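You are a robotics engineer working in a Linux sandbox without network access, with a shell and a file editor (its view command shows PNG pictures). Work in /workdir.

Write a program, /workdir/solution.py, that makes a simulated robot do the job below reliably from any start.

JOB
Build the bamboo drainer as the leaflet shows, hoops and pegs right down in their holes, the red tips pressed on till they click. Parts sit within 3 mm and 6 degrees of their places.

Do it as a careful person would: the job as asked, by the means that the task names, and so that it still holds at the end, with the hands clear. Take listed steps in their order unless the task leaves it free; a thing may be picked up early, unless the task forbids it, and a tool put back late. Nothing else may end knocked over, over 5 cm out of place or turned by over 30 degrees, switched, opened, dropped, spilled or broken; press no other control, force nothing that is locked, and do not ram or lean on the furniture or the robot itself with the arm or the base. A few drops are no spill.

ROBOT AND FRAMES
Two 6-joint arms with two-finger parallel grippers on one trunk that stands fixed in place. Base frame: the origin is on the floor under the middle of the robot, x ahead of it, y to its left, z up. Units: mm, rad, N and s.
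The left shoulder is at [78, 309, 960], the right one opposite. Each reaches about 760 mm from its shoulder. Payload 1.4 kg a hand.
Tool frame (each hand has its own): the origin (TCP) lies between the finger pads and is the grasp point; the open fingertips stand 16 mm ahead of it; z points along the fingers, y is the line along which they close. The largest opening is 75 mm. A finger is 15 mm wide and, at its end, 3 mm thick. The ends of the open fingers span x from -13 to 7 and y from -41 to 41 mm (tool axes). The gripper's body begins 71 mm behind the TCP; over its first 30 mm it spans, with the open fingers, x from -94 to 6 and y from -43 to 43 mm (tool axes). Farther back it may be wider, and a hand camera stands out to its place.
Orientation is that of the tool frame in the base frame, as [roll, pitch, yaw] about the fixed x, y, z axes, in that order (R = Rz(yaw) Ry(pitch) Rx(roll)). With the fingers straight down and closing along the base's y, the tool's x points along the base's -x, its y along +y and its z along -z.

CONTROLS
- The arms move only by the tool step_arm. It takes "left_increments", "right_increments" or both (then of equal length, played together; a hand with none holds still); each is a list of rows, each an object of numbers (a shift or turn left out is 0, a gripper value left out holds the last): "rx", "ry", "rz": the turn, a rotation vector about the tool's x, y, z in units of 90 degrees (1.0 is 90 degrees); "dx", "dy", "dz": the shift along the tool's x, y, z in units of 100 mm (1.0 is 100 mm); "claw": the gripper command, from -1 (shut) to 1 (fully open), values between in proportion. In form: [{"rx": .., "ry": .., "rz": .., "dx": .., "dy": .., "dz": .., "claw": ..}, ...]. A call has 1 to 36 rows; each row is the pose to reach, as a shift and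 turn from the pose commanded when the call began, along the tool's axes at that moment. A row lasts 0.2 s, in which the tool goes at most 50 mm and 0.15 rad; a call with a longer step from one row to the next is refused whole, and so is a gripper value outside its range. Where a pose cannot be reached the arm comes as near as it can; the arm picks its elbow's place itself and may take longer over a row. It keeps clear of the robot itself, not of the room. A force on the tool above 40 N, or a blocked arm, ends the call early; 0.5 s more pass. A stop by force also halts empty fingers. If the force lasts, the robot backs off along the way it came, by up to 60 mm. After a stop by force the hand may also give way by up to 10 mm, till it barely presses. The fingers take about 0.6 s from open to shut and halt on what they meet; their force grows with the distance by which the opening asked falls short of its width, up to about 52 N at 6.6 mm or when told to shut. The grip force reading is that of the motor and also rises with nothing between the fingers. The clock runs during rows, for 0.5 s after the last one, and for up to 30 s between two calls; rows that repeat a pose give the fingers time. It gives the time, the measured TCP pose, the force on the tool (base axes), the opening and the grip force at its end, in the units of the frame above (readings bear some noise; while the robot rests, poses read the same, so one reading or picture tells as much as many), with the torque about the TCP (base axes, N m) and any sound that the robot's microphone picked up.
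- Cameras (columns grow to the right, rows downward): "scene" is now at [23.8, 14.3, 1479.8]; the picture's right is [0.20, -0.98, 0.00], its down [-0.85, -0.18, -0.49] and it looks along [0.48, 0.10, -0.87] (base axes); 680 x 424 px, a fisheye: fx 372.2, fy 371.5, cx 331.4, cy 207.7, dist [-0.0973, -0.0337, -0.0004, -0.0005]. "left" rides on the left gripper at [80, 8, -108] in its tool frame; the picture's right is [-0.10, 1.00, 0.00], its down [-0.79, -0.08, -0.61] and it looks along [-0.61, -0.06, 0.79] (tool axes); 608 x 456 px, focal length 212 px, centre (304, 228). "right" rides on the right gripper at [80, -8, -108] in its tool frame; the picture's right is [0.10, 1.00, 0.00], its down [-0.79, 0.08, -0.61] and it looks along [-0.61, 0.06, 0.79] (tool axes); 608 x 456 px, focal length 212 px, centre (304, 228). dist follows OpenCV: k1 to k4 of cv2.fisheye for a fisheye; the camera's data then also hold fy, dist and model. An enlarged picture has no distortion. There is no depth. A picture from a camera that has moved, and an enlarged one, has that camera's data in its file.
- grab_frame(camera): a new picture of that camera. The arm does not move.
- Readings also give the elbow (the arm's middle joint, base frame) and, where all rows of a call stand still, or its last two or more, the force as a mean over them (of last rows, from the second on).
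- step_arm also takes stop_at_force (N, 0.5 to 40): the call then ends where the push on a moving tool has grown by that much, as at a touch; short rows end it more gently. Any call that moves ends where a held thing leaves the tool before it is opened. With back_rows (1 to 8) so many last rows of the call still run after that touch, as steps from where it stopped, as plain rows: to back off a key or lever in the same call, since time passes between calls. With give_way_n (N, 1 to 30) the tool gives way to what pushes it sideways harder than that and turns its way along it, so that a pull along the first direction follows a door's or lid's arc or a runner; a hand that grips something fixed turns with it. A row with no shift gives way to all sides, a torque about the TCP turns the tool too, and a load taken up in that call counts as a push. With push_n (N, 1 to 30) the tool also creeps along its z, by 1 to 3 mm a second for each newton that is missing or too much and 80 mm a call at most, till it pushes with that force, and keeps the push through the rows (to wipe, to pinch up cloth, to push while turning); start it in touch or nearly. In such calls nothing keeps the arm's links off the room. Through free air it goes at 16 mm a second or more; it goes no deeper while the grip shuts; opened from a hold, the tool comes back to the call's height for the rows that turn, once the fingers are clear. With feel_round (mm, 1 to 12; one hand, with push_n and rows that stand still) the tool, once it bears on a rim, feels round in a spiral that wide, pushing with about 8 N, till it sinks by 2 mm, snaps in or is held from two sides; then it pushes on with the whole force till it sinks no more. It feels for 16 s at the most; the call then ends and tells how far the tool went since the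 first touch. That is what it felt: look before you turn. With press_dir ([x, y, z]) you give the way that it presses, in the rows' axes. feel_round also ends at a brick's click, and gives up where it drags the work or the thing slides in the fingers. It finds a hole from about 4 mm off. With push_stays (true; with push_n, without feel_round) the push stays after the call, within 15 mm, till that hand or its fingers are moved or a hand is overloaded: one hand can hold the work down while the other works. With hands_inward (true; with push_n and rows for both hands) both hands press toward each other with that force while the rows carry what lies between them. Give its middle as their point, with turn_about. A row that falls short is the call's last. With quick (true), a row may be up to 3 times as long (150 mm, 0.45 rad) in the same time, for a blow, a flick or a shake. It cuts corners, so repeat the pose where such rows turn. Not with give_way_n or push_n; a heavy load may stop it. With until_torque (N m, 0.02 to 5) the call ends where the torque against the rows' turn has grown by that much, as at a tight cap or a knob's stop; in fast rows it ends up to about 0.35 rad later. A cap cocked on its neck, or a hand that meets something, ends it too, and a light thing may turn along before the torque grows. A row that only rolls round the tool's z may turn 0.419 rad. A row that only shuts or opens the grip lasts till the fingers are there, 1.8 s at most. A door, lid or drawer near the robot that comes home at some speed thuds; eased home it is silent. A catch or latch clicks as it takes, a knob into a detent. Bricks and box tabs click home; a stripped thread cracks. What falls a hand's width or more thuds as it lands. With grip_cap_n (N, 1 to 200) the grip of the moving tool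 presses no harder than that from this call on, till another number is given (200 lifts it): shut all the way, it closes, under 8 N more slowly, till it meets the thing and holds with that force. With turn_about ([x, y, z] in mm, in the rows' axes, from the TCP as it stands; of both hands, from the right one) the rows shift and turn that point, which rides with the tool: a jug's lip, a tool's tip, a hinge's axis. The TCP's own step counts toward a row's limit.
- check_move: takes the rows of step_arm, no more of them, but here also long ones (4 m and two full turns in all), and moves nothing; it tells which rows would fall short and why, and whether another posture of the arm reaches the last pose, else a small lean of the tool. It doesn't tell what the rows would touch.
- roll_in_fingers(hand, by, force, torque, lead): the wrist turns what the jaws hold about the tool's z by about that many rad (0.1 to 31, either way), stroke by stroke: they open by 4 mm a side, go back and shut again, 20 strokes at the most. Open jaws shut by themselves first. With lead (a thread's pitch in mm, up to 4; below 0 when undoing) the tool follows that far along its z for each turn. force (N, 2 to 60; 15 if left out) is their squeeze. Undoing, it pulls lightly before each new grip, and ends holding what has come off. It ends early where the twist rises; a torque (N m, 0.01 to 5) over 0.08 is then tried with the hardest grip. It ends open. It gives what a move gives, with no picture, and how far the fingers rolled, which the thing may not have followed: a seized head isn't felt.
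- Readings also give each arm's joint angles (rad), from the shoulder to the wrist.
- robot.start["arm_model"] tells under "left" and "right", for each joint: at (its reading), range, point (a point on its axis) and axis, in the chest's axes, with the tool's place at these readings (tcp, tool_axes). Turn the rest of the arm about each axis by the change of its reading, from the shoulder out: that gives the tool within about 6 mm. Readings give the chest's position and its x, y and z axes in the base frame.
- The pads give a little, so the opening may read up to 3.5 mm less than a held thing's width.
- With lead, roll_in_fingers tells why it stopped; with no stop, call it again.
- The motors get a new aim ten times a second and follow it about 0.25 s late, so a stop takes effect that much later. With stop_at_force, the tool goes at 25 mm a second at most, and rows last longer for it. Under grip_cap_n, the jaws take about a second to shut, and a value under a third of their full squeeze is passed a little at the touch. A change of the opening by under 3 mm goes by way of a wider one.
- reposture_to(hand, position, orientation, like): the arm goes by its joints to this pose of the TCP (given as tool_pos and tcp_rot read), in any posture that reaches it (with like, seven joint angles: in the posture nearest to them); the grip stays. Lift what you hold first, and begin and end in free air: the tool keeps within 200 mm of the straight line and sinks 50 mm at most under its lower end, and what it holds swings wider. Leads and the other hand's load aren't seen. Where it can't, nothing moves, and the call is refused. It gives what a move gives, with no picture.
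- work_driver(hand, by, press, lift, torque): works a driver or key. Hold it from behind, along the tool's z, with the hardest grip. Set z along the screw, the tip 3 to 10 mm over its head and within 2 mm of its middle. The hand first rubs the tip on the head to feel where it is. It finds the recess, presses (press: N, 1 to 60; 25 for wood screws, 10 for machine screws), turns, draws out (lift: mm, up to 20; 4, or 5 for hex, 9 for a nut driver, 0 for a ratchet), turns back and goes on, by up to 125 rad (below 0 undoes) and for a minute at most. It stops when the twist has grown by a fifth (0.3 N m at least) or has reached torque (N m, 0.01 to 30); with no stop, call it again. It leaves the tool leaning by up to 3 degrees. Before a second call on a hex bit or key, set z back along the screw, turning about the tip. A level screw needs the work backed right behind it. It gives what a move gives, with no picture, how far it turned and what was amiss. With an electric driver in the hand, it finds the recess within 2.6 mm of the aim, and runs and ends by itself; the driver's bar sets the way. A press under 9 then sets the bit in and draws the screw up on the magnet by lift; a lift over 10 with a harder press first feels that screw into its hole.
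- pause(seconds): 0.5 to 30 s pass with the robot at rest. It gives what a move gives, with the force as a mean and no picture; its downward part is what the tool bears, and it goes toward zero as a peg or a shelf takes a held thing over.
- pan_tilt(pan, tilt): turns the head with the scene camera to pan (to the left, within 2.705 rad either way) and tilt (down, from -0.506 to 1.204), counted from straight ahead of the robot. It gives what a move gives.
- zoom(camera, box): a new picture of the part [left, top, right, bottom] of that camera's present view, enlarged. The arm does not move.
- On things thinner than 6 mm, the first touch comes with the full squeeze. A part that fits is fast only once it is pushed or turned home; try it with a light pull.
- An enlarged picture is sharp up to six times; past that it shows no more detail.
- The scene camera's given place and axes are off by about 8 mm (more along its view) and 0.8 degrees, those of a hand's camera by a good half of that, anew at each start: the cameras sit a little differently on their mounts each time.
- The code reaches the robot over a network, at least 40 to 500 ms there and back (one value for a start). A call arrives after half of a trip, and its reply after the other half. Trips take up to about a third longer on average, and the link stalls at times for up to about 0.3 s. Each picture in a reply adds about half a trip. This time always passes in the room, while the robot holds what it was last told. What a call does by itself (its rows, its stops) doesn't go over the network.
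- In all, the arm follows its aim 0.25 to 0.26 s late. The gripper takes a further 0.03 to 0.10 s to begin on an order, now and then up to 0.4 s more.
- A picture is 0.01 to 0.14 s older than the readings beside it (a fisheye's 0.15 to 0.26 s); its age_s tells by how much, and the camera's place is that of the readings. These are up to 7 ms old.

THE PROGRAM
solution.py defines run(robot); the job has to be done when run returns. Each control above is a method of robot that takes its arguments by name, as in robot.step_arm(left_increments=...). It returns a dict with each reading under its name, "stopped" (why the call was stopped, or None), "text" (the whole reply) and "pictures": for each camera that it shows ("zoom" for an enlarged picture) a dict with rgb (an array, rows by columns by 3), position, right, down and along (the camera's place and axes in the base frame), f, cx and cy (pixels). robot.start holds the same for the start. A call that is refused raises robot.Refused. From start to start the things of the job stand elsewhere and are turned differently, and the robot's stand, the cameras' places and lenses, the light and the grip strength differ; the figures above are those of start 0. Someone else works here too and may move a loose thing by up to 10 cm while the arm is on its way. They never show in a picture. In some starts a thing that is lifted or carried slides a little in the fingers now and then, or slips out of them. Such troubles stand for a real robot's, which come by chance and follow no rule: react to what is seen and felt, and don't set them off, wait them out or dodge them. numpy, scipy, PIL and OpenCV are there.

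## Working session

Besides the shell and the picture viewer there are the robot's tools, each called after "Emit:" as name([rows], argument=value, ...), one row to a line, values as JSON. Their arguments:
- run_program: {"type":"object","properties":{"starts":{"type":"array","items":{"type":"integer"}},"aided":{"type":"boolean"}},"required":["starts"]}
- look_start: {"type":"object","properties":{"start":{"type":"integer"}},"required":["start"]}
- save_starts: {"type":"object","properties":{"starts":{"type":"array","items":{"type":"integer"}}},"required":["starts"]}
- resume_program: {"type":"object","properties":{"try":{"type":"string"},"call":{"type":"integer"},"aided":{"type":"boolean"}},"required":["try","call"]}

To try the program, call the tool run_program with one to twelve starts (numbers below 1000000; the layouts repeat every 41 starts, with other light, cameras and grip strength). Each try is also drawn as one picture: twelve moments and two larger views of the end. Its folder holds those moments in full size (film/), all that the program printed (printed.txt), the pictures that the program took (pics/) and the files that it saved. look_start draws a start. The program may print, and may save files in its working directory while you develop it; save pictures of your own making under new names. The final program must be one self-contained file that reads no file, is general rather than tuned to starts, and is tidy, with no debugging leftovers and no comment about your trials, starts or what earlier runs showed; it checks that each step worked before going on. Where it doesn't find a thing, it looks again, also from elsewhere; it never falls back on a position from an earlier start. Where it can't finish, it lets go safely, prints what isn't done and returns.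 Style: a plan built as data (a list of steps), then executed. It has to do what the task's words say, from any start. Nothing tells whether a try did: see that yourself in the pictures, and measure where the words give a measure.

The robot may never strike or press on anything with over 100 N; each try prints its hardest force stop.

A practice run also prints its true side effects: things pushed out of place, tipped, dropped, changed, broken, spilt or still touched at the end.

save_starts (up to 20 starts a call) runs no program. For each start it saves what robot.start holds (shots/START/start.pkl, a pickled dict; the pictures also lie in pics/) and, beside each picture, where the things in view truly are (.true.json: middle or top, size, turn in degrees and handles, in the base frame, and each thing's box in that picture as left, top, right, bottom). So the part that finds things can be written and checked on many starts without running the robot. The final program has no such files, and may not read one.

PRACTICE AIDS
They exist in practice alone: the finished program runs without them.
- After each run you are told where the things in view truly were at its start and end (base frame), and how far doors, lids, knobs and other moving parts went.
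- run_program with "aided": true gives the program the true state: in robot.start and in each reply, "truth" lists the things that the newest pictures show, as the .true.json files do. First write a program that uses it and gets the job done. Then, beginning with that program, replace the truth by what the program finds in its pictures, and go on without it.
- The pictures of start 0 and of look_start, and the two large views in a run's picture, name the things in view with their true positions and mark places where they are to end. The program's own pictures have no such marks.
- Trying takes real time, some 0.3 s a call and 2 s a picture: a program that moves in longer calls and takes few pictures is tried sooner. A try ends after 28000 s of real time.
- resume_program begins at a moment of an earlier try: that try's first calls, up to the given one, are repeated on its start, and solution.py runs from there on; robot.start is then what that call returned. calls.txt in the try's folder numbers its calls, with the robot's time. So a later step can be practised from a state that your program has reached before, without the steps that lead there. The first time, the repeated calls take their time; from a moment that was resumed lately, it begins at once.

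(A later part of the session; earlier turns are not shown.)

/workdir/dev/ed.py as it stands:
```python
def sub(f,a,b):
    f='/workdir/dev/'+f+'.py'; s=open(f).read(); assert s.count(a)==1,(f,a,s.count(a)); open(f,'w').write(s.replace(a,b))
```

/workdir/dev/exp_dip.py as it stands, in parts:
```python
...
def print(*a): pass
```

```bash
cd /workdir/dev; cat head.py core.py hand.py calib.py
```

```text
"""Builds the bamboo drainer: hoops, cup, divider, pegs and red tips, in the leaflet's order.

The scene camera finds the base, the packings and the loose parts by fitting their shapes to the edges in its pictures.
Each arm then learns its own errors by looking at the base's holes.  For every step of the plan a grasp is chosen that
suits both ends of the way; the hand's camera guides the taking and the fitting, and the last millimetres are felt.
A step counts as done once the part is seen down in its place (a tip: heard to click), and stays so only as long as
the scene camera shows it there.  Units: mm, rad and N; poses are 4 x 4 matrices.
"""
from collections import namedtuple
from copy import copy
from dataclasses import dataclass

import cv2
import numpy as np
from scipy.optimize import least_squares
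from scipy.spatial import ConvexHull
from scipy.spatial.transform import Rotation

UP = np.array([0.0, 0.0, 1.0])


# ---------------------------------------------------------------- geometry

def unit(v):
    v = np.asarray(v, float)
    return v / np.maximum(np.linalg.norm(v, axis=-1, keepdims=True), 1e-12)


def rot(vector):
    return Rotation.from_rotvec(np.reshape(vector, (-1, 3))).as_matrix().reshape(np.shape(vector) + (3,))


def rotvec(R):
    return Rotation.from_matrix(R).as_rotvec()


def rot_about(axis, angle):
    return rot(np.multiply.outer(angle, np.eye(3)['xyz'.index(axis)]))


def frame(R=None, p=(0.0, 0.0, 0.0)):
    R = np.eye(3) if R is None else np.asarray(R)
    p = np.asarray(p, float)
    T = np.zeros(np.broadcast_shapes(R.shape[:-2], p.shape[:-1]) + (4, 4))
    T[..., :3, :3], T[..., :3, 3], T[..., 3, 3] = R, p, 1.0
    return T


def upright(p, yaw=0.0):
    return frame(rot_about('z', yaw), p)


def inv(T):
    Rt = np.swapaxes(T[..., :3, :3], -1, -2)
    return frame(Rt, -(Rt @ T[..., :3, 3:])[..., 0])


def carry(T, points):
    """Points given in the frame T, in the frame that T is given in."""
    points = np.asarray(points, float)
    shift = T[..., None, :3, 3] if points.ndim > 1 else T[..., :3, 3]
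    return points @ np.swapaxes(T[..., :3, :3], -1, -2) + shift


def shifted(T, d):
    return frame(T[..., :3, :3], T[..., :3, 3] + d)


def nudged(T, x):
    """T shifted by x[:3] and turned about its origin by x[3:], in the outer axes."""
    x = np.asarray(x, float)
    return frame(rot(x[..., 3:]) @ T[..., :3, :3], T[..., :3, 3] + x[..., :3])


def gap(A, B):
    """The nudge that takes A to B."""
    return np.r_[B[:3, 3] - A[:3, 3], rotvec(B[:3, :3] @ A[:3, :3].T)]


def yaw_of(T):
    return np.arctan2(T[1, 0], T[0, 0])


# ---------------------------------------------------------------- kinematics

SHOULDER_OUT, UPPER_ARM, FOREARM, WRIST_LINK = 20.0, 264.0, (245.0, 60.0), 74.0
WRIST_TO_TCP = np.array([44.0, 0.0, 166.3])
FINGERS_DOWN = np.diag([-1.0, 1.0, -1.0])
LEAST_BEND = 0.15


class Chain:
    """One arm's kinematics.  Angles: swing, shoulder, elbow, wrist pitch, wrist yaw, roll,
    all zero with the upper arm upright and the fingers straight down."""

    def __init__(self, model, chest):
        keep = [0, 1, 3, 4, 5, 6]
        side = np.sign(model['axis'][0][2])
        self.root = np.array([*model['point'][0][:2], 0.0]) + chest
        sign = np.array([side, 1, 1, 1, -side, side])
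        zero = np.array([0, 0, 1, 1, 1, 0]) * np.pi / 2
        ends = (np.array(model['range'])[keep] - zero[:, None]) * sign[:, None]
        self.low, self.high = ends.min(1), ends.max(1)
        self.low[2] = LEAST_BEND - np.arctan2(*FOREARM)

    def links(self, q):
        """The frames after each joint, and the tool's."""
        q = np.asarray(q, float)
        offsets = (self.root, (SHOULDER_OUT, 0, 0), (0, 0, UPPER_ARM), (FOREARM[0], 0, FOREARM[1]),
                   (0, 0, -WRIST_LINK), (0, 0, 0))
        signs = (1, 1, 1, 1, 1, -1)
        frames, T = [], np.eye(4)
        for i, axis in enumerate('zyyyxz'):
            T = T @ frame(rot_about(axis, signs[i] * q[..., i]), offsets[i])
            frames.append(T)
        return frames + [T @ frame(FINGERS_DOWN, FINGERS_DOWN @ WRIST_TO_TCP)]

    def forward(self, q):
        return self.links(q)[-1]

    def inverse(self, T):
        """Joint angles for tool poses; the elbow is NaN where the arm is too short."""
        R = T[..., :3, :3]
        wrist = T[..., :3, 3] - R @ WRIST_TO_TCP - self.root
        swing = np.arctan2(wrist[..., 1], wrist[..., 0])
        M = rot_about('z', -swing) @ R @ FINGERS_DOWN
        pitch = np.arctan2(M[..., 0, 2], M[..., 2, 2])
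        yaw = -np.arcsin(np.clip(M[..., 1, 2], -1, 1))
        roll = -np.arctan2(M[..., 1, 0], M[..., 1, 1])
        out = np.hypot(wrist[..., 0], wrist[..., 1]) + WRIST_LINK * np.sin(pitch) - SHOULDER_OUT
        rise = wrist[..., 2] + WRIST_LINK * np.cos(pitch)
        fore = np.hypot(*FOREARM)
        cosine = (out ** 2 + rise ** 2 - UPPER_ARM ** 2 - fore ** 2) / (2 * UPPER_ARM * fore)
        bend = np.where(np.abs(cosine) < 1, np.arccos(np.clip(cosine, -1, 1)), np.nan)
        shoulder = np.arctan2(out, rise) - np.arctan2(fore * np.sin(bend), UPPER_ARM + fore * np.cos(bend))
        elbow = bend - np.arctan2(*FOREARM)
        return np.stack([swing, shoulder, elbow, pitch - shoulder - elbow, yaw, roll], -1)

    def margin(self, q):
        """How far the angles are from the joints' ends (rad); negative when out of reach."""
        spare = np.minimum(q - self.low, self.high - q).min(-1)
        stretch = 4 * (np.cos(LEAST_BEND / 2) - np.cos((q[..., 2] + np.arctan2(*FOREARM)) / 2))
        return np.nan_to_num(np.minimum(spare, stretch), nan=-1.0)


def aimed(p, heading, lean, roll=0.0):
    """A tool pose whose fingers lean from straight down toward heading, rolled about that line."""
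    return frame(rot_about('z', heading) @ rot_about('x', roll) @ rot_about('y', np.pi - lean), p)


# ---------------------------------------------------------------- the hand's shape (tool frame)

FULL_OPENING, FINGER_END = 75.0, 16.0
# Along a finger: z, its back edge and its thickness.
FINGER_SECTIONS = ((FINGER_END, -6.5, 3.0), (-10.0, -30.0, 6.5), (-54.0, -81.0, 25.0), (-71.0, -100.0, 25.0))
FINGER_FRONT = 6.5
PALM = [box((-97, 6), (-43, 43), (-101, -71), None), Rod([-44, 0, -101], [-44, 0, -150], 31.0),
        box((-97, -60), (-20, 20), (-150, -101), None), Rod([-79, 0, -166], [-9, 0, -166], 34.0),
        Rod([-44, 0, -150], [-44, 0, -260], 42.0), box((-15, 80), (-14, 14), (-128, -114), None)]


def fingers(narrow, wide=None):
    """The room that the fingers take up between two openings."""
    wide = narrow if wide is None else wide
    return [Block([(x, side * y, z) for z, back, thickness in sections for x in (back, FINGER_FRONT)
                   for y in (narrow / 2, wide / 2 + thickness)])
            for side in (-1, 1) for sections in (FINGER_SECTIONS[:2], FINGER_SECTIONS[1:])]


def camera_housing(mount):
    return Block(carry(mount, box((-13, 13), (-13, 13), (-26, 0)).corners))


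# ---------------------------------------------------------------- getting to know an arm

FIXES = 8
FINGER_OUTLINE = np.array([(6.5, 45.3, -10.0), (6.5, 40.7, 15.5), (6.5, 39.8, 16.6), (6.5, 37.6, 15.2),
                           (-3.7, 37.5, 15.2), (-16.5, 37.5, 1.5), (-24.0, 37.5, -10.0)])    # of an open finger
FINGERTIPS = FINGER_OUTLINE[2] * [[1, 1, 1], [1, -1, 1]]


def lookouts(model, base, ceiling, count):
    """Joint angles, far apart, at which the hand keeps well above the table and sees the base's holes."""
    toward = np.arctan2(*(base[:3, 3] - model.root)[1::-1])
    q = CHANCE.uniform([toward - 0.7, -0.2, -0.9, -1.5, -0.7, -1.0], [toward + 0.9, 1.0, 0.6, -0.15, 0.7, 1.0],
                       (20000, 6))
    q[:, 0] = toward + (q[:, 0] - toward) * np.sign(model.root[1])
    tools, holes = model.forward(q), carry(base, HOLES)
    seen = carry(inv(tools @ model.mount), holes)
    height = carry(tools, model.mount[:3, 3])[:, 2] - base[2, 3]
    good = ((np.abs(seen[..., :2]) < 0.8 * HAND_VIEW * seen[..., 2:]).all((1, 2))
            & (np.linalg.norm(seen, axis=2).max(1) < np.minimum(520, 2.1 * height))
            & (tools[:, 0, 3] > model.root[0] + 190) & (tools[:, 0, 3] < base[0, 3] + 60))
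    hand = model.shell[:-2] + fingers(FULL_OPENING)
    q = np.array([angles for angles, T in zip(q[good][:400], tools[good])
                  if lowest(hand + model.shell[-1:], T) > ceiling
                  and hidden([Body(hand, T)], carry(T, model.mount[:3, 3]), holes).sum() <= 1]).reshape(-1, 6)
    chosen = list(q[np.argsort(np.linalg.norm(q - q.mean(0), axis=1))[:1]])
    while 0 < len(chosen) < count:
        chosen.append(q[np.linalg.norm(q[:, None] - chosen, axis=2).min(1).argmax()])
    return chosen


def mount_from_fingers(views, mount):
    """The camera's pose in the tool frame, from like pictures of the open fingers before different things; or None."""
    lines = [line for outline in (FINGER_OUTLINE, FINGER_OUTLINE * [1, -1, 1]) for line in zip(outline, outline[1:])]
    blend = {'rgb': np.mean([view.rgb for view in views], 0), 'f': views[0].f,
             **dict(zip(('cx', 'cy'), views[0].centre))}
    fit = align(View(blend, mount), Body([Block(PALM[0].corners, lines)], np.eye(4)), [],
                own_axes(inv(mount), doubt((4.0, 4.0, 8.0), 0.5)), mount[:3, 3], tries=600)
    return inv(fit.T) @ mount if fit.support > 0.85 else None


def calibrate(arm, bench):
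    """Looks at the bare base from several postures to learn where the camera and the fingers truly are."""
    arm.model = model = Model(arm.robot.start, arm.side)
    base, ceiling, finger_views, mount = bench.base.T, bench.ceiling() + 40.0, [], None
    for q in lookouts(model, base, ceiling, 2 * FIXES):
        arm.travel(q, ceiling, opening=FULL_OPENING)
        arm.drive([arm.aim])
        view = arm.view(carry(base, HOLES), 25.0 + 45.0 / (1 + len(model.fixes)))
        seen = base_from_holes(view, base[2, 3])
        if seen is not None:
            model.learn(arm.q, base @ inv(seen) @ view.T)
        if mount is None:
            finger_views.append(arm.view(carry(arm.tool, FINGERTIPS), 22.0))
            mount = mount_from_fingers(finger_views, model.told_mount) if len(finger_views) >= 4 else None
        if mount is not None:
            model.mount, model.shell = mount, PALM + [camera_housing(mount)]
            if len(model.fixes) >= FIXES:
                break
    arm.park(ceiling)
    bench.review()
    if mount is None or len(model.fixes) < FIXES:
        raise Trouble(f'the {arm.side} hand could not make out the base or its own fingers')
    if np.abs(carry(bench.base.T, HOLES) - carry(base, HOLES)).max() > 5.0:
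        raise Trouble('the base has been moved')
```

```bash
cd /workdir/dev; cat planner.py; grep -n "^def \|^class \|#" solids.py | cut -c1-140
```

```text
# ---------------------------------------------------------------- choosing grasps

BACK_OFF = 30.0      # how far the open hand stands back along its fingers before and after a grasp
FINGER_ROOM = 9.0    # between each open finger and the part
HEADROOM = 18.0      # between what travels and the highest thing on the table
LEAST_MARGIN, LEAST_ROOM, USUAL_ROOM_COST = 0.05, 2.5, 0.9
USUAL_CARE, LESS_CARE, LEAST_CARE = 1.0, 0.5, 0.2
HAND_VIEW = np.array([304.0, 228.0]) / 212.0


def stands(T):
    return T[2, 2] > 0.95


def turnings(kind):
    return upright([0, 0, 0], 2 * np.pi * np.arange(kind.turns) / kind.turns)


def grips(kind, is_awkward):
    """The tool poses, in the part's frame, at which it can be held, by turning and manner; and each manner's cost.
    Where it is awkward, a part may also be held from below, nearer the fingertips and, a hoop, by a leg."""
    if len(kind.feet) > 1:
        holds = [(0, kind.grips[0], 90, roll) for roll in range(-55, 56, 5)]
        holds += [(y, kind.height - 28, 0, 0) for _, y, _ in kind.feet if is_awkward]
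    else:
        holds = [(0, z, heading, 0) for z in kind.grips for heading in range(0, 360 // kind.turns, 10)]
    aheads = [kind.in_fingers] + [9.0, 11.5, 14.0, 16.5] * is_awkward
    y, z, *angles, ahead = np.array([(*hold, lean, ahead) for hold in holds for ahead in aheads
                                     for lean in range(-10, 191 if is_awkward else 66, 5)], float).T
    heading, roll, lean = np.radians(angles)
    poses = aimed(np.c_[0 * y, y, z], heading, lean, roll) @ frame(None, -np.outer(ahead, UP))
    return turnings(kind)[:, None] @ poses, 0.05 * np.abs(z - kind.grips[0]) + 0.2 * (ahead - kind.in_fingers)


def backed(T, distance=BACK_OFF):
    return T @ frame(None, -np.multiply.outer(distance, UP))


def opening_for(kind):
    return min(FULL_OPENING, kind.width + 2 * FINGER_ROOM)


def column(model, T, pivot, rise, step=12.0):
    """Tool poses from T straight up; where the arm needs it they lean back about the pivot."""
    heights = np.linspace(0, rise, 2 + int(rise / step))
    across = unit(np.cross(T[:3, 3] - model.root, UP))
    tilts = nudged(frame(None, pivot), np.outer(np.radians(np.arange(0, 31)), np.r_[0, 0, 0, across]))
    poses = shifted(tilts @ frame(None, -pivot) @ T, heights[:, None, None] * UP)
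    good = model.margin(model.inverse(poses)) > LEAST_MARGIN
    least = np.maximum.accumulate(np.where(good.any(1), good.argmax(1), good.shape[1] - 1))
    return poses[np.arange(len(heights)), least]


class Site:
    """Where a part is taken or put: rates tool poses by reach, room and what the hand's camera sees.
    care is the share of the usual reserves that is kept; poses like the failed ones are shunned."""

    def __init__(self, model, kind, T, depth, obstacles, ground, failed, care):
        self.model, self.kind, self.T, self.depth, self.obstacles = model, kind, T, depth, obstacles
        self.ground, self.failed, self.care, self.own_balls = ground, failed, care, Body(kind.solids, T).balls()
        self.fingers = fingers(kind.width), fingers(kind.width, opening_for(kind)), fingers(opening_for(kind))
        self.ceiling = highest(obstacles + [Body(kind.solids, T)]) + HEADROOM
        self.balls = np.vstack([body.balls() for body in obstacles])
        self.balls = self.balls[np.linalg.norm(self.balls[:, :2] - T[:2, 3], axis=1) < 300]
        self.mouths = carry(T, kind.feet) + depth * UP

    def loaded_way(self, tool):
        """Tool poses from the part's seat up to where it clears everything."""
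        rise = max(self.ceiling - lowest(self.kind.solids, self.T), self.depth + 30.0) + 6.0
        return column(self.model, tool, self.T[:3, 3], rise)

    def empty_way(self, tool):
        """Tool poses from the grasp, back along the fingers and up to where the hand clears everything."""
        start = backed(tool)
        rise = max(self.ceiling - lowest(self.model.shell + fingers(FULL_OPENING), start), 20.0)
        return np.concatenate([backed(tool, np.array([0.0, 0.33, 0.67]) * BACK_OFF),
                               column(self.model, start, start[:3, 3], rise)])

    def rough_cost(self, tools):
        """A first rating of many poses; room_cost adds to it."""
        clear = shifted(tools, (self.depth + 12.0) * UP)
        margin = self.model.margin(self.model.inverse(np.stack([tools, clear, backed(tools)]))).min(0)
        good = (margin > self.care * LEAST_MARGIN) & (lowest(self.fingers[1], tools, self.ground) > -0.5)
        cost = np.where(good, 0.1 / np.maximum(margin, LEAST_CARE * LEAST_MARGIN), np.inf)
        for T in self.failed:
            cost += 1.5 * np.exp(-(((tools - T)[..., :3, :] / [0.4, 0.4, 0.4, 60.0]) ** 2).sum((-2, -1)))
        cost += (np.arccos(np.clip(-tools[..., 2, 2], -1, 1)) / 0.8) ** 2
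        for rise, weight in ((0.0, 12.0), (25.0, 4.0)):
            seen = carry(inv(shifted(clear, rise * UP) @ self.model.mount), self.mouths)
            aside = (np.abs(seen[..., :2]) / np.maximum(seen[..., 2:], 1.0) / HAND_VIEW).max(-1)
            cost += weight * np.clip(aside - 0.75, 0, 0.5).mean(-1)
        return cost

    def room_cost(self, tool, is_place):
        kind, shell, (shut, closing, wide) = self.kind, self.model.shell, self.fingers
        room = min(*clearance(shell + closing, tool[None], self.balls), *clearance(shell, tool[None], self.own_balls),
                   lowest(shell, tool, self.ground) - 5.0)
        if room < self.care * LEAST_ROOM or clearance(closing, tool[None], self.own_balls)[0] < -1.5:
            return np.inf
        loaded, empty = self.loaded_way(tool), self.empty_way(tool)
        if self.model.margin(self.model.inverse(np.concatenate([loaded, empty]))).min() < self.care * LEAST_MARGIN:
            return np.inf
        carried = loaded @ inv(tool) @ self.T
        room = min(room, *clearance(shell + shut, loaded, self.balls), *clearance(shell + wide, empty, self.balls),
                   *clearance(kind.solids, carried[carried[:, 2, 3] > self.T[2, 3] + self.depth + 20.0], self.balls))
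        if room < self.care * LEAST_ROOM:
            return np.inf
        over = shifted(tool, (self.depth + 8.0) * UP) if is_place else backed(tool)
        eye = carry(over, self.model.mount[:3, 3])
        watched = np.vstack([self.mouths + rise * UP + [x, y, 0] for rise in (1, 12) for x, y in
                             ((0, 0), (5, 0), (-5, 0), (0, 5), (0, -5))])
        others = [body for body in self.obstacles if np.linalg.norm(body.T[:2, 3] - self.T[:2, 3]) > 10.0]
        unseen = hidden(others + [Body(shut if is_place else wide, over)], eye, watched).mean()
        return 12.0 / room + (6.0 if is_place else 1.5) * unseen - USUAL_ROOM_COST


def cheapest_grasp(picks, place):
    """The best way from one of the sites picks to the site place: index of the site, both tool poses, cost."""
    sites = [place] + picks
    G, extra = grips(place.kind, place.care < USUAL_CARE or not all(stands(site.T) for site in sites))
    tools = np.array([site.T @ G for site in sites])
    cost = np.array([site.rough_cost(poses) for site, poses in zip(sites, tools)])
    examined = np.zeros(cost.shape, bool)
    while True:
        total = cost[0].min(0) + cost[1:].min((0, 1)) + extra
        manner = total.argmin()
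        if not np.isfinite(total[manner]):
            return None
        site, turn = np.unravel_index(cost[1:, :, manner].argmin(), cost[1:].shape[:2])
        ends = [(0, cost[0, :, manner].argmin(), manner), (site + 1, turn, manner)]
        waiting = [end for end in ends if not examined[end]]
        if not waiting:
            return site, tools[ends[1]], tools[ends[0]], total[manner]
        cost[waiting[0]] += sites[waiting[0][0]].room_cost(tools[waiting[0]], waiting[0][0] == 0)
        examined[waiting[0]] = True


def cheapest_placing(place, grip):
    """The best tool pose at the site for a part that is already held so; None if there is none."""
    tools = place.T @ turnings(place.kind) @ grip
    cost = [rough + place.room_cost(tool, True) if np.isfinite(rough) else rough
            for tool, rough in zip(tools, place.rough_cost(tools))]
    return tools[np.argmin(cost)] if np.isfinite(min(cost)) else None
3:# ---------------------------------------------------------------- solids
5:def span(low, high, start, pace):
12:def spaced(length, step):
17:class Rod:
95:class Block:
131:def box(xs, ys, zs, shown='top'):
139:def placed(solids, T):
147:class Body:
170:def hidden(bodies, eye, points, skin=0.15):
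184:def clearance(solids, poses, balls, enough=20.0):
195:def lowest(solids, poses, ground=None):
202:def highest(bodies):
```

```bash
cd /workdir/dev; grep -n "cheapest_grasp" head.py core.py solids.py vision.py parts.py hand.py planner.py survey.py arm.py calib.py skills.py job.py | cut -c1-150; PYTHONPATH=. python3 - <<'EOF'
from ed import sub
sub('planner', '''"""The best way from one of the sites picks to the site place: index of the site, both tool poses, cost."""''',
 '''"""The best grasp at one of the sites picks that also suits the site place: its site's index and pose; or None."""''')
sub('planner', "return site, tools[ends[1]], tools[ends[0]], total[manner]", "return site, tools[ends[1]]")
EOF
cd ..; bash dev/build.sh; awk 'length>120' solution.py; python3 dev/unused.py; grep -n -i "open(\|pickle\|truth\|debug\|trial\|start [0-9]\|import " solution.py; grep -n "print(" solution.py; python3 -c "import solution; print(len(solution.LEAFLET))"; cp solution.py old/solution_2230.py; md5sum solution.py
```

```text
planner.py:119:def cheapest_grasp(picks, place):
job.py:45:        found = cheapest_grasp([bench.site(arm, part, part.place, care) for part in parts],
job.py:69:            if any(cheapest_grasp([bench.site(arm, part, stopover)], bench.site(arm, part, goal)) for arm in arms):
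local edges eye 266
9:from collections import namedtuple
10:from copy import copy
11:from dataclasses import dataclass
13:import cv2
14:import numpy as np
15:from scipy.optimize import least_squares
16:from scipy.spatial import ConvexHull
17:from scipy.spatial.transform import Rotation
1907:            print(f'Once more: {trouble}.')
1968:        print(f'Once more: {trouble}.')
1993:            print(f'Once more: {trouble}.')
2008:        print('The drainer is built.')
2010:        print(f'Stopped: {trouble}.')
2012:            print(f'Not done: step {step.number}, a {step.kind.name}.')
14
155e6ef29a8c3157229e9d8b226efe86  solution.py
```

Emit:
run_program(starts=[29,30,31,32,33,34,35,36,37,38,39,40])

```text
start 29: the program ran to its end; ended at 1223 s after 692 calls; force stops 0; side effects: none; picture: runs/039_start29/film.png
truly, at the start (base frame, mm): drainer base middle [487.0, 24.0, 758.0], turned -102.0 degrees; tall plate hoop middle [350.0, 349.0, 801.0], turned -79.0 degrees; tall plate hoop middle [366.0, 263.0, 801.0], turned -79.0 degrees; low plate hoop middle [342.0, 392.0, 783.0], turned -79.0 degrees; low plate hoop middle [358.0, 306.0, 783.0], turned -79.0 degrees; cutlery cup middle [454.0, 383.0, 805.0], turned -69.0 degrees; long cup peg middle [511.0, -244.0, 810.0], turned -96.0 degrees; long cup peg middle [504.0, -314.0, 810.0], turned -96.0 degrees; short cup peg middle [447.0, -237.0, 790.0], turned -96.0 degrees; short cup peg middle [439.0, -307.0, 790.0], turned -96.0 degrees; peg tip middle [382.0, -217.0, 770.0], turned -155.0 degrees; peg tip middle [374.0, -300.0, 770.0], turned 84.0 degrees; peg tip middle [309.0, -223.0, 770.0], turned 26.0 degrees; peg tip middle [323.0, -294.0, 770.0], turned 84.0 degrees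; peg packing middle [423.0, -270.0, 750.0], turned -96.0 degrees; hoop packing middle [413.0, 338.0, 750.0], turned -79.0 degrees
truly, at the end (base frame, mm): drainer base middle [487.0, 24.0, 758.0], turned -102.0 degrees; tall plate hoop middle [516.0, 159.0, 805.0], turned -102.0 degrees; tall plate hoop middle [509.0, 127.0, 805.0], turned -102.0 degrees; low plate hoop middle [496.0, 65.0, 787.0], turned -102.0 degrees; low plate hoop middle [503.0, 96.0, 787.0], turned -102.0 degrees; cutlery cup middle [464.0, -99.0, 810.0], turned -83.0 degrees; cup divider middle [464.0, -100.0, 824.0], turned 167.0 degrees; long cup peg middle [523.0, -57.0, 814.0], turned -97.0 degrees; long cup peg middle [537.0, 8.0, 814.0], turned -63.0 degrees; short cup peg middle [426.0, -37.0, 794.0], turned -57.0 degrees; short cup peg middle [440.0, 29.0, 794.0], turned 139.0 degrees; peg tip middle [537.0, 8.0, 883.0], turned 164.0 degrees; peg tip middle [523.0, -57.0, 883.0], turned 42.0 degrees; peg tip middle [426.0, -37.0, 843.0], turned 149.0 degrees; peg tip middle [440.0, 29.0, 843.0], turned -62.0 degrees
The drainer is built.

start 30: the program ran to its end; ended at 1377 s after 832 calls; force stops 0; side effects: none; picture: runs/039_start30/film.png
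truly, at the start (base frame, mm): drainer base middle [516.0, -99.0, 758.0], turned -1.0 degrees; tall plate hoop middle [441.0, 242.0, 801.0], turned -84.0 degrees; tall plate hoop middle [450.0, 155.0, 801.0], turned -84.0 degrees; low plate hoop middle [437.0, 286.0, 783.0], turned -84.0 degrees; low plate hoop middle [446.0, 198.0, 783.0], turned -84.0 degrees; cutlery cup middle [573.0, 279.0, 805.0], turned -84.0 degrees; cup divider middle [554.0, 184.0, 815.0], turned -157.0 degrees; long cup peg middle [608.0, -306.0, 810.0], turned -87.0 degrees; long cup peg middle [612.0, -376.0, 810.0], turned -87.0 degrees; short cup peg middle [543.0, -309.0, 790.0], turned -87.0 degrees; short cup peg middle [547.0, -379.0, 790.0], turned -87.0 degrees; peg tip middle [513.0, -308.0, 770.0], turned -7.0 degrees; peg tip middle [482.0, -383.0, 770.0], turned 93.0 degrees; peg tip middle [426.0, -316.0, 770.0], turned 93.0 degrees; peg tip middle [421.0, -387.0, 770.0], turned -125.0 degrees; hoop packing middle [503.0, 226.0, 750.0], turned -84.0 degrees
truly, at the end (base frame, mm): drainer base middle [516.0, -99.0, 758.0], turned -1.0 degrees; tall plate hoop middle [410.0, -98.0, 805.0], turned 179.0 degrees; tall plate hoop middle [376.0, -97.0, 805.0], turned 179.0 degrees; low plate hoop middle [442.0, -98.0, 787.0], turned 179.0 degrees; low plate hoop middle [474.0, -99.0, 787.0], turned 179.0 degrees; cutlery cup middle [641.0, -99.0, 810.0], turned -94.0 degrees; cup divider middle [641.0, -100.0, 824.0], turned 180.0 degrees; long cup peg middle [589.0, -48.0, 814.0], turned -63.0 degrees; long cup peg middle [522.0, -48.0, 814.0], turned -51.0 degrees; short cup peg middle [520.0, -148.0, 794.0], turned -111.0 degrees; short cup peg middle [588.0, -149.0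, 794.0], turned -70.0 degrees; peg tip middle [589.0, -48.0, 883.0], turned -22.0 degrees; peg tip middle [522.0, -48.0, 883.0], turned 87.0 degrees; peg tip middle [520.0, -148.0, 843.0], turned 87.0 degrees; peg tip middle [587.0, -149.0, 843.0], turned -41.0 degrees
Once more: the hand does not see the red tip where it was.
The drainer is built.

start 31: the program ran to its end; ended at 586 s after 282 calls; force stops 0; side effects: none; picture: runs/039_start31/film.png
truly, at the start (base frame, mm): drainer base middle [556.0, -17.0, 758.0], turned -95.0 degrees; tall plate hoop middle [525.0, 319.0, 801.0], turned -92.0 degrees; tall plate hoop middle [521.0, 231.0, 801.0], turned -92.0 degrees; low plate hoop middle [526.0, 363.0, 783.0], turned -92.0 degrees; low plate hoop middle [523.0, 275.0, 783.0], turned -92.0 degrees; cutlery cup middle [660.0, 337.0, 805.0], turned -92.0 degrees; cup divider middle [632.0, 243.0, 815.0], turned 167.0 degrees; long cup peg middle [587.0, -263.0, 810.0], turned -73.0 degrees; long cup peg middle [608.0, -330.0, 810.0], turned -73.0 degrees; short cup peg middle [525.0, -282.0, 790.0], turned -73.0 degrees; short cup peg middle [546.0, -349.0, 790.0], turned -73.0 degrees; peg tip middle [482.0, -283.0, 770.0], turned 75.0 degrees; peg tip middle [514.0, -350.0, 770.0], turned 29.0 degrees; peg tip middle [414.0, -317.0, 770.0], turned 107.0 degrees; peg tip middle [443.0, -400.0, 770.0], turned -67.0 degrees; peg packing middle [517.0, -322.0, 750.0], turned -73.0 degrees
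truly, at the end (base frame, mm): drainer base middle [556.0, -17.0, 758.0], turned -95.0 degrees; tall plate hoop middle [566.0, 88.0, 805.0], turned -96.0 degrees; tall plate hoop middle [566.0, 37.0, 768.0], turned -117.0 degrees; low plate hoop middle [526.0, 363.0, 783.0], turned -92.0 degrees; low plate hoop middle [523.0, 275.0, 783.0], turned -92.0 degrees; cutlery cup middle [660.0, 337.0, 805.0], turned -92.0 degrees; cup divider middle [632.0, 243.0, 815.0], turned 167.0 degrees; long cup peg middle [587.0, -263.0, 810.0], turned -73.0 degrees; long cup peg middle [608.0, -330.0, 810.0], turned -73.0 degrees; short cup peg middle [525.0, -282.0, 790.0], turned -73.0 degrees; short cup peg middle [546.0, -349.0, 790.0], turned -73.0 degrees; peg tip middle [482.0, -283.0, 770.0], turned 75.0 degrees; peg tip middle [514.0, -350.0, 770.0], turned 29.0 degrees; peg tip middle [414.0, -317.0, 770.0], turned 107.0 degrees; peg tip middle [443.0, -400.0, 770.0], turned -67.0 degrees
Once more: the hand does not see the base where it was.
Once more: the hand does not see the base where it was.
Once more: neither hand can bring the tall hoop to its place.
Once more: neither hand can bring the tall hoop to its place.
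Once more: neither hand can bring the tall hoop to its place.
Once more: the fingers closed to 0 mm on the tall hoop.
Once more: neither hand can bring the tall hoop to its place.
Once more: neither hand can bring the tall hoop to its place.
Once more: neither hand can bring the tall hoop to its place.
Once more: neither hand can bring the tall hoop to its place.
Stopped: the tall hoop could not be fitted.
Not done: step 2, a tall hoop.
Not done: step 3, a low hoop.
Not done: step 3, a low hoop.
Not done: step 4, a cup.
Not done: step 5, a divider.
Not done: step 6, a long peg.
Not done: step 6, a long peg.
Not done: step 7, a short peg.
Not done: step 7, a short peg.
Not done: step 8, a red tip.
Not done: step 8, a red tip.
Not done: step 8, a red tip.
Not done: step 8, a red tip.

start 32: the program ran to its end; ended at 1483 s after 825 calls; force stops 0; side effects: none; picture: runs/039_start32/film.png
truly, at the start (base frame, mm): drainer base middle [388.0, -96.0, 758.0], turned -172.0 degrees; tall plate hoop middle [320.0, 228.0, 801.0], turned -64.0 degrees; tall plate hoop middle [358.0, 149.0, 801.0], turned -64.0 degrees; low plate hoop middle [301.0, 268.0, 783.0], turned -64.0 degrees; low plate hoop middle [339.0, 189.0, 783.0], turned -64.0 degrees; cutlery cup middle [401.0, 310.0, 805.0], turned 45.0 degrees; cup divider middle [465.0, 200.0, 815.0], turned -143.0 degrees; long cup peg middle [464.0, -328.0, 810.0], turned -78.0 degrees; long cup peg middle [478.0, -396.0, 810.0], turned -78.0 degrees; short cup peg middle [400.0, -341.0, 790.0], turned -78.0 degrees; short cup peg middle [415.0, -410.0, 790.0], turned -78.0 degrees; peg tip middle [324.0, -348.0, 770.0], turned -30.0 degrees; peg tip middle [379.0, -434.0, 770.0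], turned -110.0 degrees; peg tip middle [286.0, -365.0, 770.0], turned 102.0 degrees; peg tip middle [300.0, -434.0, 770.0], turned 102.0 degrees; peg packing middle [388.0, -380.0, 750.0], turned -78.0 degrees
truly, at the end (base frame, mm): drainer base middle [388.0, -96.0, 758.0], turned -172.0 degrees; tall plate hoop middle [524.0, -77.0, 805.0], turned -172.0 degrees; tall plate hoop middle [493.0, -82.0, 805.0], turned -172.0 degrees; low plate hoop middle [461.0, -86.0, 787.0], turned -172.0 degrees; low plate hoop middle [429.0, -90.0, 787.0], turned -172.0 degrees; cutlery cup middle [265.0, -114.0, 810.0], turned -9.0 degrees; cup divider middle [266.0, -115.0, 824.0], turned -172.0 degrees; long cup peg middle [390.0, -148.0, 814.0], turned -49.0 degrees; long cup peg middle [323.0, -157.0, 814.0], turned -107.0 degrees; short cup peg middle [376.0, -49.0, 794.0], turned 2.0 degrees; short cup peg middle [310.0, -58.0, 794.0], turned 14.0 degrees; peg tip middle [310.0, -58.0, 843.0], turned 68.0 degrees; peg tip middle [390.0, -148.0, 883.0], turned -51.0 degrees; peg tip middle [323.0, -157.0, 883.0], turned 45.0 degrees; peg tip middle [376.0, -49.0, 843.0], turned 75.0 degrees; peg packing middle [386.0, -380.0, 750.0], turned -78.0 degrees
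The drainer is built.

start 33: the program ran to its end; ended at 1434 s after 811 calls; force stops 0; side effects: none; picture: runs/039_start33/film.png
truly, at the start (base frame, mm): drainer base middle [509.0, -219.0, 758.0], turned -178.0 degrees; tall plate hoop middle [523.0, 184.0, 801.0], turned -96.0 degrees; tall plate hoop middle [513.0, 96.0, 801.0], turned -96.0 degrees; low plate hoop middle [528.0, 227.0, 783.0], turned -96.0 degrees; low plate hoop middle [518.0, 140.0, 783.0], turned -96.0 degrees; cutlery cup middle [657.0, 168.0, 805.0], turned 12.0 degrees; cup divider middle [683.0, 71.0, 815.0], turned -8.0 degrees; long cup peg middle [601.0, -397.0, 810.0], turned -81.0 degrees; long cup peg middle [613.0, -466.0, 810.0], turned -81.0 degrees; short cup peg middle [537.0, -408.0, 790.0], turned -81.0 degrees; short cup peg middle [549.0, -477.0, 790.0], turned -81.0 degrees; peg tip middle [492.0, -415.0, 770.0], turned 9.0 degrees; peg tip middle [485.0, -488.0, 770.0], turned 99.0 degrees; peg tip middle [422.0, -427.0, 770.0], turned 99.0 degrees; peg tip middle [433.0, -496.0, 770.0], turned 99.0 degrees; peg packing middle [523.0, -446.0, 750.0], turned -81.0 degrees
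truly, at the end (base frame, mm): drainer base middle [509.0, -219.0, 758.0], turned -178.0 degrees; tall plate hoop middle [615.0, -215.0, 805.0], turned -178.0 degrees; tall plate hoop middle [647.0, -214.0, 805.0], turned -178.0 degrees; low plate hoop middle [583.0, -216.0, 787.0], turned -178.0 degrees; low plate hoop middle [551.0, -217.0, 787.0], turned -178.0 degrees; cutlery cup middle [386.0, -227.0, 810.0], turned -27.0 degrees; cup divider middle [386.0, -227.0, 824.0], turned -87.0 degrees; long cup peg middle [506.0, -271.0, 814.0], turned -70.0 degrees; long cup peg middle [439.0, -274.0, 814.0], turned -16.0 degrees; short cup peg middle [503.0, -172.0, 794.0], turned -67.0 degrees; short cup peg middle [436.0, -174.0, 794.0], turned 138.0 degrees; peg tip middle [436.0, -174.0, 843.0], turned -163.0 degrees; peg tip middle [439.0, -274.0, 883.0], turned 117.0 degrees; peg tip middle [503.0, -172.0, 843.0], turned -32.0 degrees; peg tip middle [506.0, -271.0, 883.0], turned 137.0 degrees
The drainer is built.

start 34: the program ran to its end; ended at 1438 s after 755 calls; force stops 0; side effects: none; picture: runs/039_start34/film.png
truly, at the start (base frame, mm): drainer base middle [527.0, 155.0, 758.0], turned -176.0 degrees; tall plate hoop middle [459.0, 420.0, 801.0], turned -86.0 degrees; tall plate hoop middle [465.0, 332.0, 801.0], turned -86.0 degrees; low plate hoop middle [456.0, 464.0, 783.0], turned -86.0 degrees; low plate hoop middle [462.0, 376.0, 783.0], turned -86.0 degrees; cutlery cup middle [592.0, 452.0, 805.0], turned -86.0 degrees; cup divider middle [598.0, 363.0, 815.0], turned -86.0 degrees; long cup peg middle [617.0, -191.0, 810.0], turned -76.0 degrees; long cup peg middle [634.0, -259.0, 810.0], turned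 -76.0 degrees; short cup peg middle [554.0, -206.0, 790.0], turned -76.0 degrees; short cup peg middle [571.0, -274.0, 790.0], turned -76.0 degrees; peg tip middle [491.0, -222.0, 770.0], turned 104.0 degrees; peg tip middle [507.0, -290.0, 770.0], turned 104.0 degrees; peg tip middle [437.0, -218.0, 770.0], turned -85.0 degrees; peg tip middle [477.0, -327.0, 770.0], turned -62.0 degrees; peg packing middle [543.0, -245.0, 750.0], turned -76.0 degrees
truly, at the end (base frame, mm): drainer base middle [527.0, 155.0, 758.0], turned -176.0 degrees; tall plate hoop middle [632.0, 162.0, 805.0], turned -176.0 degrees; tall plate hoop middle [664.0, 163.0, 805.0], turned 4.0 degrees; low plate hoop middle [600.0, 160.0, 787.0], turned -176.0 degrees; low plate hoop middle [568.0, 158.0, 787.0], turned -176.0 degrees; cutlery cup middle [402.0, 144.0, 810.0], turned -168.0 degrees; cup divider middle [403.0, 144.0, 824.0], turned -87.0 degrees; long cup peg middle [525.0, 103.0, 814.0], turned -52.0 degrees; long cup peg middle [458.0, 99.0, 814.0], turned -30.0 degrees; short cup peg middle [519.0, 202.0, 794.0], turned -60.0 degrees; short cup peg middle [452.0, 198.0, 794.0], turned -12.0 degrees; peg tip middle [452.0, 198.0, 843.0], turned -171.0 degrees; peg tip middle [519.0, 202.0, 843.0], turned -175.0 degrees; peg tip middle [458.0, 98.0, 883.0], turned -109.0 degrees; peg tip middle [525.0, 103.0, 883.0], turned -67.0 degrees
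The drainer is built.

start 35: the program ran to its end; ended at 1329 s after 761 calls; force stops 0; side effects: none; picture: runs/039_start35/film.png
truly, at the start (base frame, mm): drainer base middle [432.0, -73.0, 758.0], turned 2.0 degrees; tall plate hoop middle [382.0, 189.0, 801.0], turned -96.0 degrees; tall plate hoop middle [373.0, 101.0, 801.0], turned -96.0 degrees; low plate hoop middle [387.0, 232.0, 783.0], turned -96.0 degrees; low plate hoop middle [377.0, 145.0, 783.0], turned -96.0 degrees; cutlery cup middle [537.0, 217.0, 805.0], turned 104.0 degrees; cup divider middle [528.0, 118.0, 815.0], turned -63.0 degrees; long cup peg middle [494.0, -441.0, 810.0], turned -84.0 degrees; short cup peg middle [422.0, -379.0, 790.0], turned -84.0 degrees; short cup peg middle [430.0, -449.0, 790.0], turned -84.0 degrees; peg tip middle [378.0, -394.0, 770.0], turned -126.0 degrees; peg tip middle [365.0, -456.0, 770.0], turned 96.0 degrees; peg tip middle [326.0, -388.0, 770.0], turned 146.0 degrees; peg tip middle [314.0, -462.0, 770.0], turned 96.0 degrees; peg packing middle [406.0, -416.0, 750.0], turned -84.0 degrees; hoop packing middle [439.0, 160.0, 750.0], turned -96.0 degrees
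truly, at the end (base frame, mm): drainer base middle [432.0, -73.0, 758.0], turned 2.0 degrees; tall plate hoop middle [326.0, -76.0, 805.0], turned -178.0 degrees; tall plate hoop middle [294.0, -77.0, 805.0], turned -178.0 degrees; low plate hoop middle [390.0, -74.0, 787.0], turned -178.0 degrees; low plate hoop middle [358.0, -75.0, 787.0], turned -179.0 degrees; cutlery cup middle [556.0, -68.0, 810.0], turned 104.0 degrees; cup divider middle [556.0, -68.0, 824.0], turned -90.0 degrees; long cup peg middle [503.0, -19.0, 814.0], turned -34.0 degrees; long cup peg middle [436.0, -21.0, 814.0], turned 176.0 degrees; short cup peg middle [506.0, -119.0, 794.0], turned 122.0 degrees; short cup peg middle [439.0, -121.0, 794.0], turned -28.0 degrees; peg tip middle [439.0, -121.0, 843.0], turned -104.0 degrees; peg tip middle [503.0, -19.0, 883.0], turned 93.0 degrees; peg tip middle [436.0, -21.0, 883.0], turned 158.0 degrees; peg tip middle [506.0, -119.0, 843.0], turned -21.0 degrees; peg packing middle [406.0, -416.0, 750.0], turned -84.0 degrees
The drainer is built.

start 36: the program ran to its end; ended at 1531 s after 757 calls; force stops 0; side effects: none; picture: runs/039_start36/film.png
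truly, at the start (base frame, mm): drainer base middle [440.0, -65.0, 758.0], turned 53.0 degrees; tall plate hoop middle [413.0, 269.0, 801.0], turned -94.0 degrees; tall plate hoop middle [407.0, 181.0, 801.0], turned -94.0 degrees; low plate hoop middle [416.0, 313.0, 783.0], turned -94.0 degrees; low plate hoop middle [410.0, 225.0, 783.0], turned -94.0 degrees; cutlery cup middle [532.0, 266.0, 805.0], turned -49.0 degrees; cup divider middle [574.0, 173.0, 815.0], turned 3.0 degrees; long cup peg middle [505.0, -317.0, 810.0], turned -91.0 degrees; long cup peg middle [503.0, -387.0, 810.0], turned -91.0 degrees; short cup peg middle [440.0, -316.0, 790.0], turned -91.0 degrees; short cup peg middle [438.0, -386.0, 790.0], turned -91.0 degrees; peg tip middle [366.0, -291.0, 770.0], turned -138.0 degrees; peg tip middle [373.0, -384.0, 770.0], turned 89.0 degrees; peg tip middle [323.0, -313.0, 770.0], turned 89.0 degrees; peg tip middle [338.0, -377.0, 770.0], turned -100.0 degrees; peg packing middle [419.0, -350.0, 750.0], turned -91.0 degrees
truly, at the end (base frame, mm): drainer base middle [440.0, -65.0, 758.0], turned 53.0 degrees; tall plate hoop middle [359.0, -173.0, 805.0], turned -127.0 degrees; tall plate hoop middle [377.0, -150.0, 805.0], turned -127.0 degrees; low plate hoop middle [396.0, -125.0, 787.0], turned -127.0 degrees; low plate hoop middle [415.0, -99.0, 787.0], turned -127.0 degrees; cutlery cup middle [514.0, 35.0, 810.0], turned 73.0 degrees; cup divider middle [514.0, 34.0, 824.0], turned -38.0 degrees; long cup peg middle [402.0, -30.0, 814.0], turned 149.0 degrees; long cup peg middle [442.0, 23.0, 814.0], turned 167.0 degrees; short cup peg middle [482.0, -90.0, 794.0], turned -67.0 degrees; short cup peg middle [522.0, -36.0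, 794.0], turned -77.0 degrees; peg tip middle [522.0, -36.0, 843.0], turned -145.0 degrees; peg tip middle [482.0, -90.0, 843.0], turned -2.0 degrees; peg tip middle [442.0, 23.0, 883.0], turned 89.0 degrees; peg tip middle [402.0, -30.0, 883.0], turned 134.0 degrees; peg packing middle [420.0, -350.0, 750.0], turned -91.0 degrees
The drainer is built.

start 37: the program ran to its end; ended at 1335 s after 741 calls; force stops 0; side effects: none; picture: runs/039_start37/film.png
truly, at the start (base frame, mm): drainer base middle [429.0, 108.0, 758.0], turned -164.0 degrees; tall plate hoop middle [430.0, 384.0, 801.0], turned -89.0 degrees; tall plate hoop middle [431.0, 296.0, 801.0], turned -89.0 degrees; low plate hoop middle [429.0, 428.0, 783.0], turned -89.0 degrees; low plate hoop middle [430.0, 340.0, 783.0], turned -89.0 degrees; cutlery cup middle [530.0, 394.0, 805.0], turned 156.0 degrees; cup divider middle [565.0, 318.0, 815.0], turned -89.0 degrees; long cup peg middle [506.0, -203.0, 810.0], turned -97.0 degrees; long cup peg middle [498.0, -273.0, 810.0], turned -97.0 degrees; short cup peg middle [442.0, -195.0, 790.0], turned -97.0 degrees; short cup peg middle [433.0, -264.0, 790.0], turned -97.0 degrees; peg tip middle [375.0, -164.0, 770.0], turned -166.0 degrees; peg tip middle [349.0, -266.0, 770.0], turned -78.0 degrees; peg tip middle [326.0, -180.0, 770.0], turned 83.0 degrees; peg tip middle [291.0, -271.0, 770.0], turned 22.0 degrees; peg packing middle [418.0, -227.0, 750.0], turned -97.0 degrees
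truly, at the end (base frame, mm): drainer base middle [429.0, 108.0, 758.0], turned -164.0 degrees; tall plate hoop middle [562.0, 147.0, 805.0], turned -164.0 degrees; tall plate hoop middle [531.0, 138.0, 805.0], turned -164.0 degrees; low plate hoop middle [469.0, 120.0, 787.0], turned -164.0 degrees; low plate hoop middle [500.0, 129.0, 787.0], turned -164.0 degrees; cutlery cup middle [310.0, 71.0, 810.0], turned 87.0 degrees; cup divider middle [311.0, 71.0, 824.0], turned -74.0 degrees; long cup peg middle [375.0, 38.0, 814.0], turned -63.0 degrees; long cup peg middle [439.0, 57.0, 814.0], turned -73.0 degrees; short cup peg middle [411.0, 153.0, 794.0], turned -158.0 degrees; short cup peg middle [347.0, 134.0, 794.0], turned -19.0 degrees; peg tip middle [411.0, 153.0, 843.0], turned 162.0 degrees; peg tip middle [439.0, 57.0, 883.0], turned -6.0 degrees; peg tip middle [347.0, 134.0, 843.0], turned -49.0 degrees; peg tip middle [375.0, 38.0, 883.0], turned -47.0 degrees
The drainer is built.

start 38: the program ran to its end; ended at 1671 s after 913 calls; force stops 0; side effects: none; picture: runs/039_start38/film.png
truly, at the start (base frame, mm): drainer base middle [598.0, -72.0, 758.0], turned -82.0 degrees; tall plate hoop middle [514.0, 260.0, 801.0], turned -84.0 degrees; tall plate hoop middle [523.0, 173.0, 801.0], turned -84.0 degrees; low plate hoop middle [509.0, 304.0, 783.0], turned -84.0 degrees; low plate hoop middle [519.0, 216.0, 783.0], turned -84.0 degrees; cutlery cup middle [625.0, 314.0, 805.0], turned 20.0 degrees; cup divider middle [672.0, 184.0, 815.0], turned 14.0 degrees; long cup peg middle [573.0, -332.0, 810.0], turned -91.0 degrees; short cup peg middle [507.0, -401.0, 790.0], turned -91.0 degrees; peg tip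 middle [444.0, -329.0, 770.0], turned 89.0 degrees; peg tip middle [490.0, -431.0, 770.0], turned -76.0 degrees; peg tip middle [393.0, -303.0, 770.0], turned 73.0 degrees; peg tip middle [377.0, -427.0, 770.0], turned 117.0 degrees; peg packing middle [488.0, -365.0, 750.0], turned -91.0 degrees; hoop packing middle [576.0, 245.0, 750.0], turned -84.0 degrees
truly, at the end (base frame, mm): drainer base middle [598.0, -72.0, 758.0], turned -82.0 degrees; tall plate hoop middle [583.0, 33.0, 805.0], turned -82.0 degrees; tall plate hoop middle [579.0, 65.0, 805.0], turned -82.0 degrees; low plate hoop middle [588.0, 1.0, 787.0], turned -82.0 degrees; low plate hoop middle [593.0, -30.0, 787.0], turned -82.0 degrees; cutlery cup middle [617.0, -195.0, 810.0], turned 19.0 degrees; cup divider middle [617.0, -195.0, 824.0], turned 8.0 degrees; long cup peg middle [650.0, -70.0, 814.0], turned -73.0 degrees; long cup peg middle [659.0, -137.0, 814.0], turned -48.0 degrees; short cup peg middle [551.0, -83.0, 794.0], turned -71.0 degrees; short cup peg middle [561.0, -150.0, 794.0], turned -127.0 degrees; peg tip middle [659.0, -137.0, 883.0], turned 164.0 degrees; peg tip middle [650.0, -70.0, 883.0], turned -74.0 degrees; peg tip middle [561.0, -150.0, 843.0], turned 121.0 degrees; peg tip middle [551.0, -83.0, 843.0], turned -140.0 degrees
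Once more: the left arm does not reach that far.
Once more: the left arm does not reach that far.
The drainer is built.

start 39: the program ran to its end; ended at 1236 s after 724 calls; force stops 0; side effects: none; picture: runs/039_start39/film.png
truly, at the start (base frame, mm): drainer base middle [406.0, -24.0, 758.0], turned -108.0 degrees; tall plate hoop middle [299.0, 303.0, 801.0], turned -81.0 degrees; tall plate hoop middle [313.0, 217.0, 801.0], turned -81.0 degrees; low plate hoop middle [292.0, 347.0, 783.0], turned -81.0 degrees; low plate hoop middle [306.0, 260.0, 783.0], turned -81.0 degrees; cutlery cup middle [444.0, 376.0, 805.0], turned 96.0 degrees; cup divider middle [412.0, 230.0, 815.0], turned -52.0 degrees; long cup peg middle [431.0, -283.0, 810.0], turned -90.0 degrees; long cup peg middle [431.0, -353.0, 810.0], turned -90.0 degrees; short cup peg middle [366.0, -283.0, 790.0], turned -90.0 degrees; short cup peg middle [366.0, -353.0, 790.0], turned -90.0 degrees; peg tip middle [301.0, -284.0, 770.0], turned 90.0 degrees; peg tip middle [301.0, -354.0, 770.0], turned 90.0 degrees; peg tip middle [249.0, -284.0, 770.0], turned 90.0 degrees; peg tip middle [249.0, -354.0, 770.0], turned 90.0 degrees; peg packing middle [346.0, -318.0, 750.0], turned -90.0 degrees
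truly, at the end (base frame, mm): drainer base middle [406.0, -24.0, 758.0], turned -108.0 degrees; tall plate hoop middle [449.0, 108.0, 805.0], turned -108.0 degrees; tall plate hoop middle [439.0, 77.0, 805.0], turned -108.0 degrees; low plate hoop middle [419.0, 16.0, 787.0], turned -108.0 degrees; low plate hoop middle [429.0, 47.0, 787.0], turned -108.0 degrees; cutlery cup middle [369.0, -143.0, 810.0], turned 93.0 degrees; cup divider middle [370.0, -144.0, 824.0], turned -109.0 degrees; long cup peg middle [454.0, -45.0, 814.0], turned -48.0 degrees; long cup peg middle [434.0, -108.0, 814.0], turned -73.0 degrees; short cup peg middle [359.0, -14.0, 794.0], turned -36.0 degrees; short cup peg middle [339.0, -78.0, 794.0], turned 131.0 degrees; peg tip middle [434.0, -108.0, 883.0], turned -103.0 degrees; peg tip middle [454.0, -45.0, 883.0], turned -52.0 degrees; peg tip middle [339.0, -78.0, 843.0], turned -137.0 degrees; peg tip middle [359.0, -14.0, 843.0], turned -113.0 degrees; peg packing middle [346.0, -318.0, 750.0], turned -90.0 degrees
Once more: the hand does not see the cup where it was.
The drainer is built.

start 40: the program ran to its end; ended at 1384 s after 749 calls; force stops 0; side effects: none; picture: runs/039_start40/film.png
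truly, at the start (base frame, mm): drainer base middle [435.0, -8.0, 758.0], turned -180.0 degrees; tall plate hoop middle [380.0, 281.0, 801.0], turned -87.0 degrees; tall plate hoop middle [384.0, 193.0, 801.0], turned -87.0 degrees; low plate hoop middle [377.0, 325.0, 783.0], turned -87.0 degrees; low plate hoop middle [382.0, 237.0, 783.0], turned -87.0 degrees; cutlery cup middle [521.0, 328.0, 805.0], turned 37.0 degrees; cup divider middle [518.0, 221.0, 815.0], turned -87.0 degrees; long cup peg middle [523.0, -262.0, 810.0], turned -92.0 degrees; long cup peg middle [521.0, -332.0, 810.0], turned -92.0 degrees; short cup peg middle [458.0, -260.0, 790.0], turned -92.0 degrees; short cup peg middle [456.0, -329.0, 790.0], turned -92.0 degrees; peg tip middle [394.0, -257.0, 770.0], turned 88.0 degrees; peg tip middle [391.0, -327.0, 770.0], turned 88.0 degrees; peg tip middle [359.0, -250.0, 770.0], turned -53.0 degrees; peg tip middle [339.0, -325.0, 770.0], turned 88.0 degrees; peg packing middle [437.0, -294.0, 750.0], turned -92.0 degrees
truly, at the end (base frame, mm): drainer base middle [435.0, -8.0, 758.0], turned -180.0 degrees; tall plate hoop middle [573.0, -8.0, 805.0], turned -180.0 degrees; tall plate hoop middle [541.0, -7.0, 805.0], turned -180.0 degrees; low plate hoop middle [509.0, -8.0, 787.0], turned -180.0 degrees; low plate hoop middle [477.0, -7.0, 787.0], turned -180.0 degrees; cutlery cup middle [311.0, -9.0, 810.0], turned -22.0 degrees; cup divider middle [311.0, -9.0, 824.0], turned -90.0 degrees; long cup peg middle [363.0, -60.0, 814.0], turned -55.0 degrees; long cup peg middle [430.0, -60.0, 814.0], turned -53.0 degrees; short cup peg middle [362.0, 41.0, 794.0], turned -86.0 degrees; short cup peg middle [430.0, 40.0, 794.0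], turned 151.0 degrees; peg tip middle [430.0, -60.0, 883.0], turned 113.0 degrees; peg tip middle [362.0, 40.0, 843.0], turned 119.0 degrees; peg tip middle [363.0, -60.0, 883.0], turned -3.0 degrees; peg tip middle [430.0, 40.0, 844.0], turned -31.0 degrees
The drainer is built.
```

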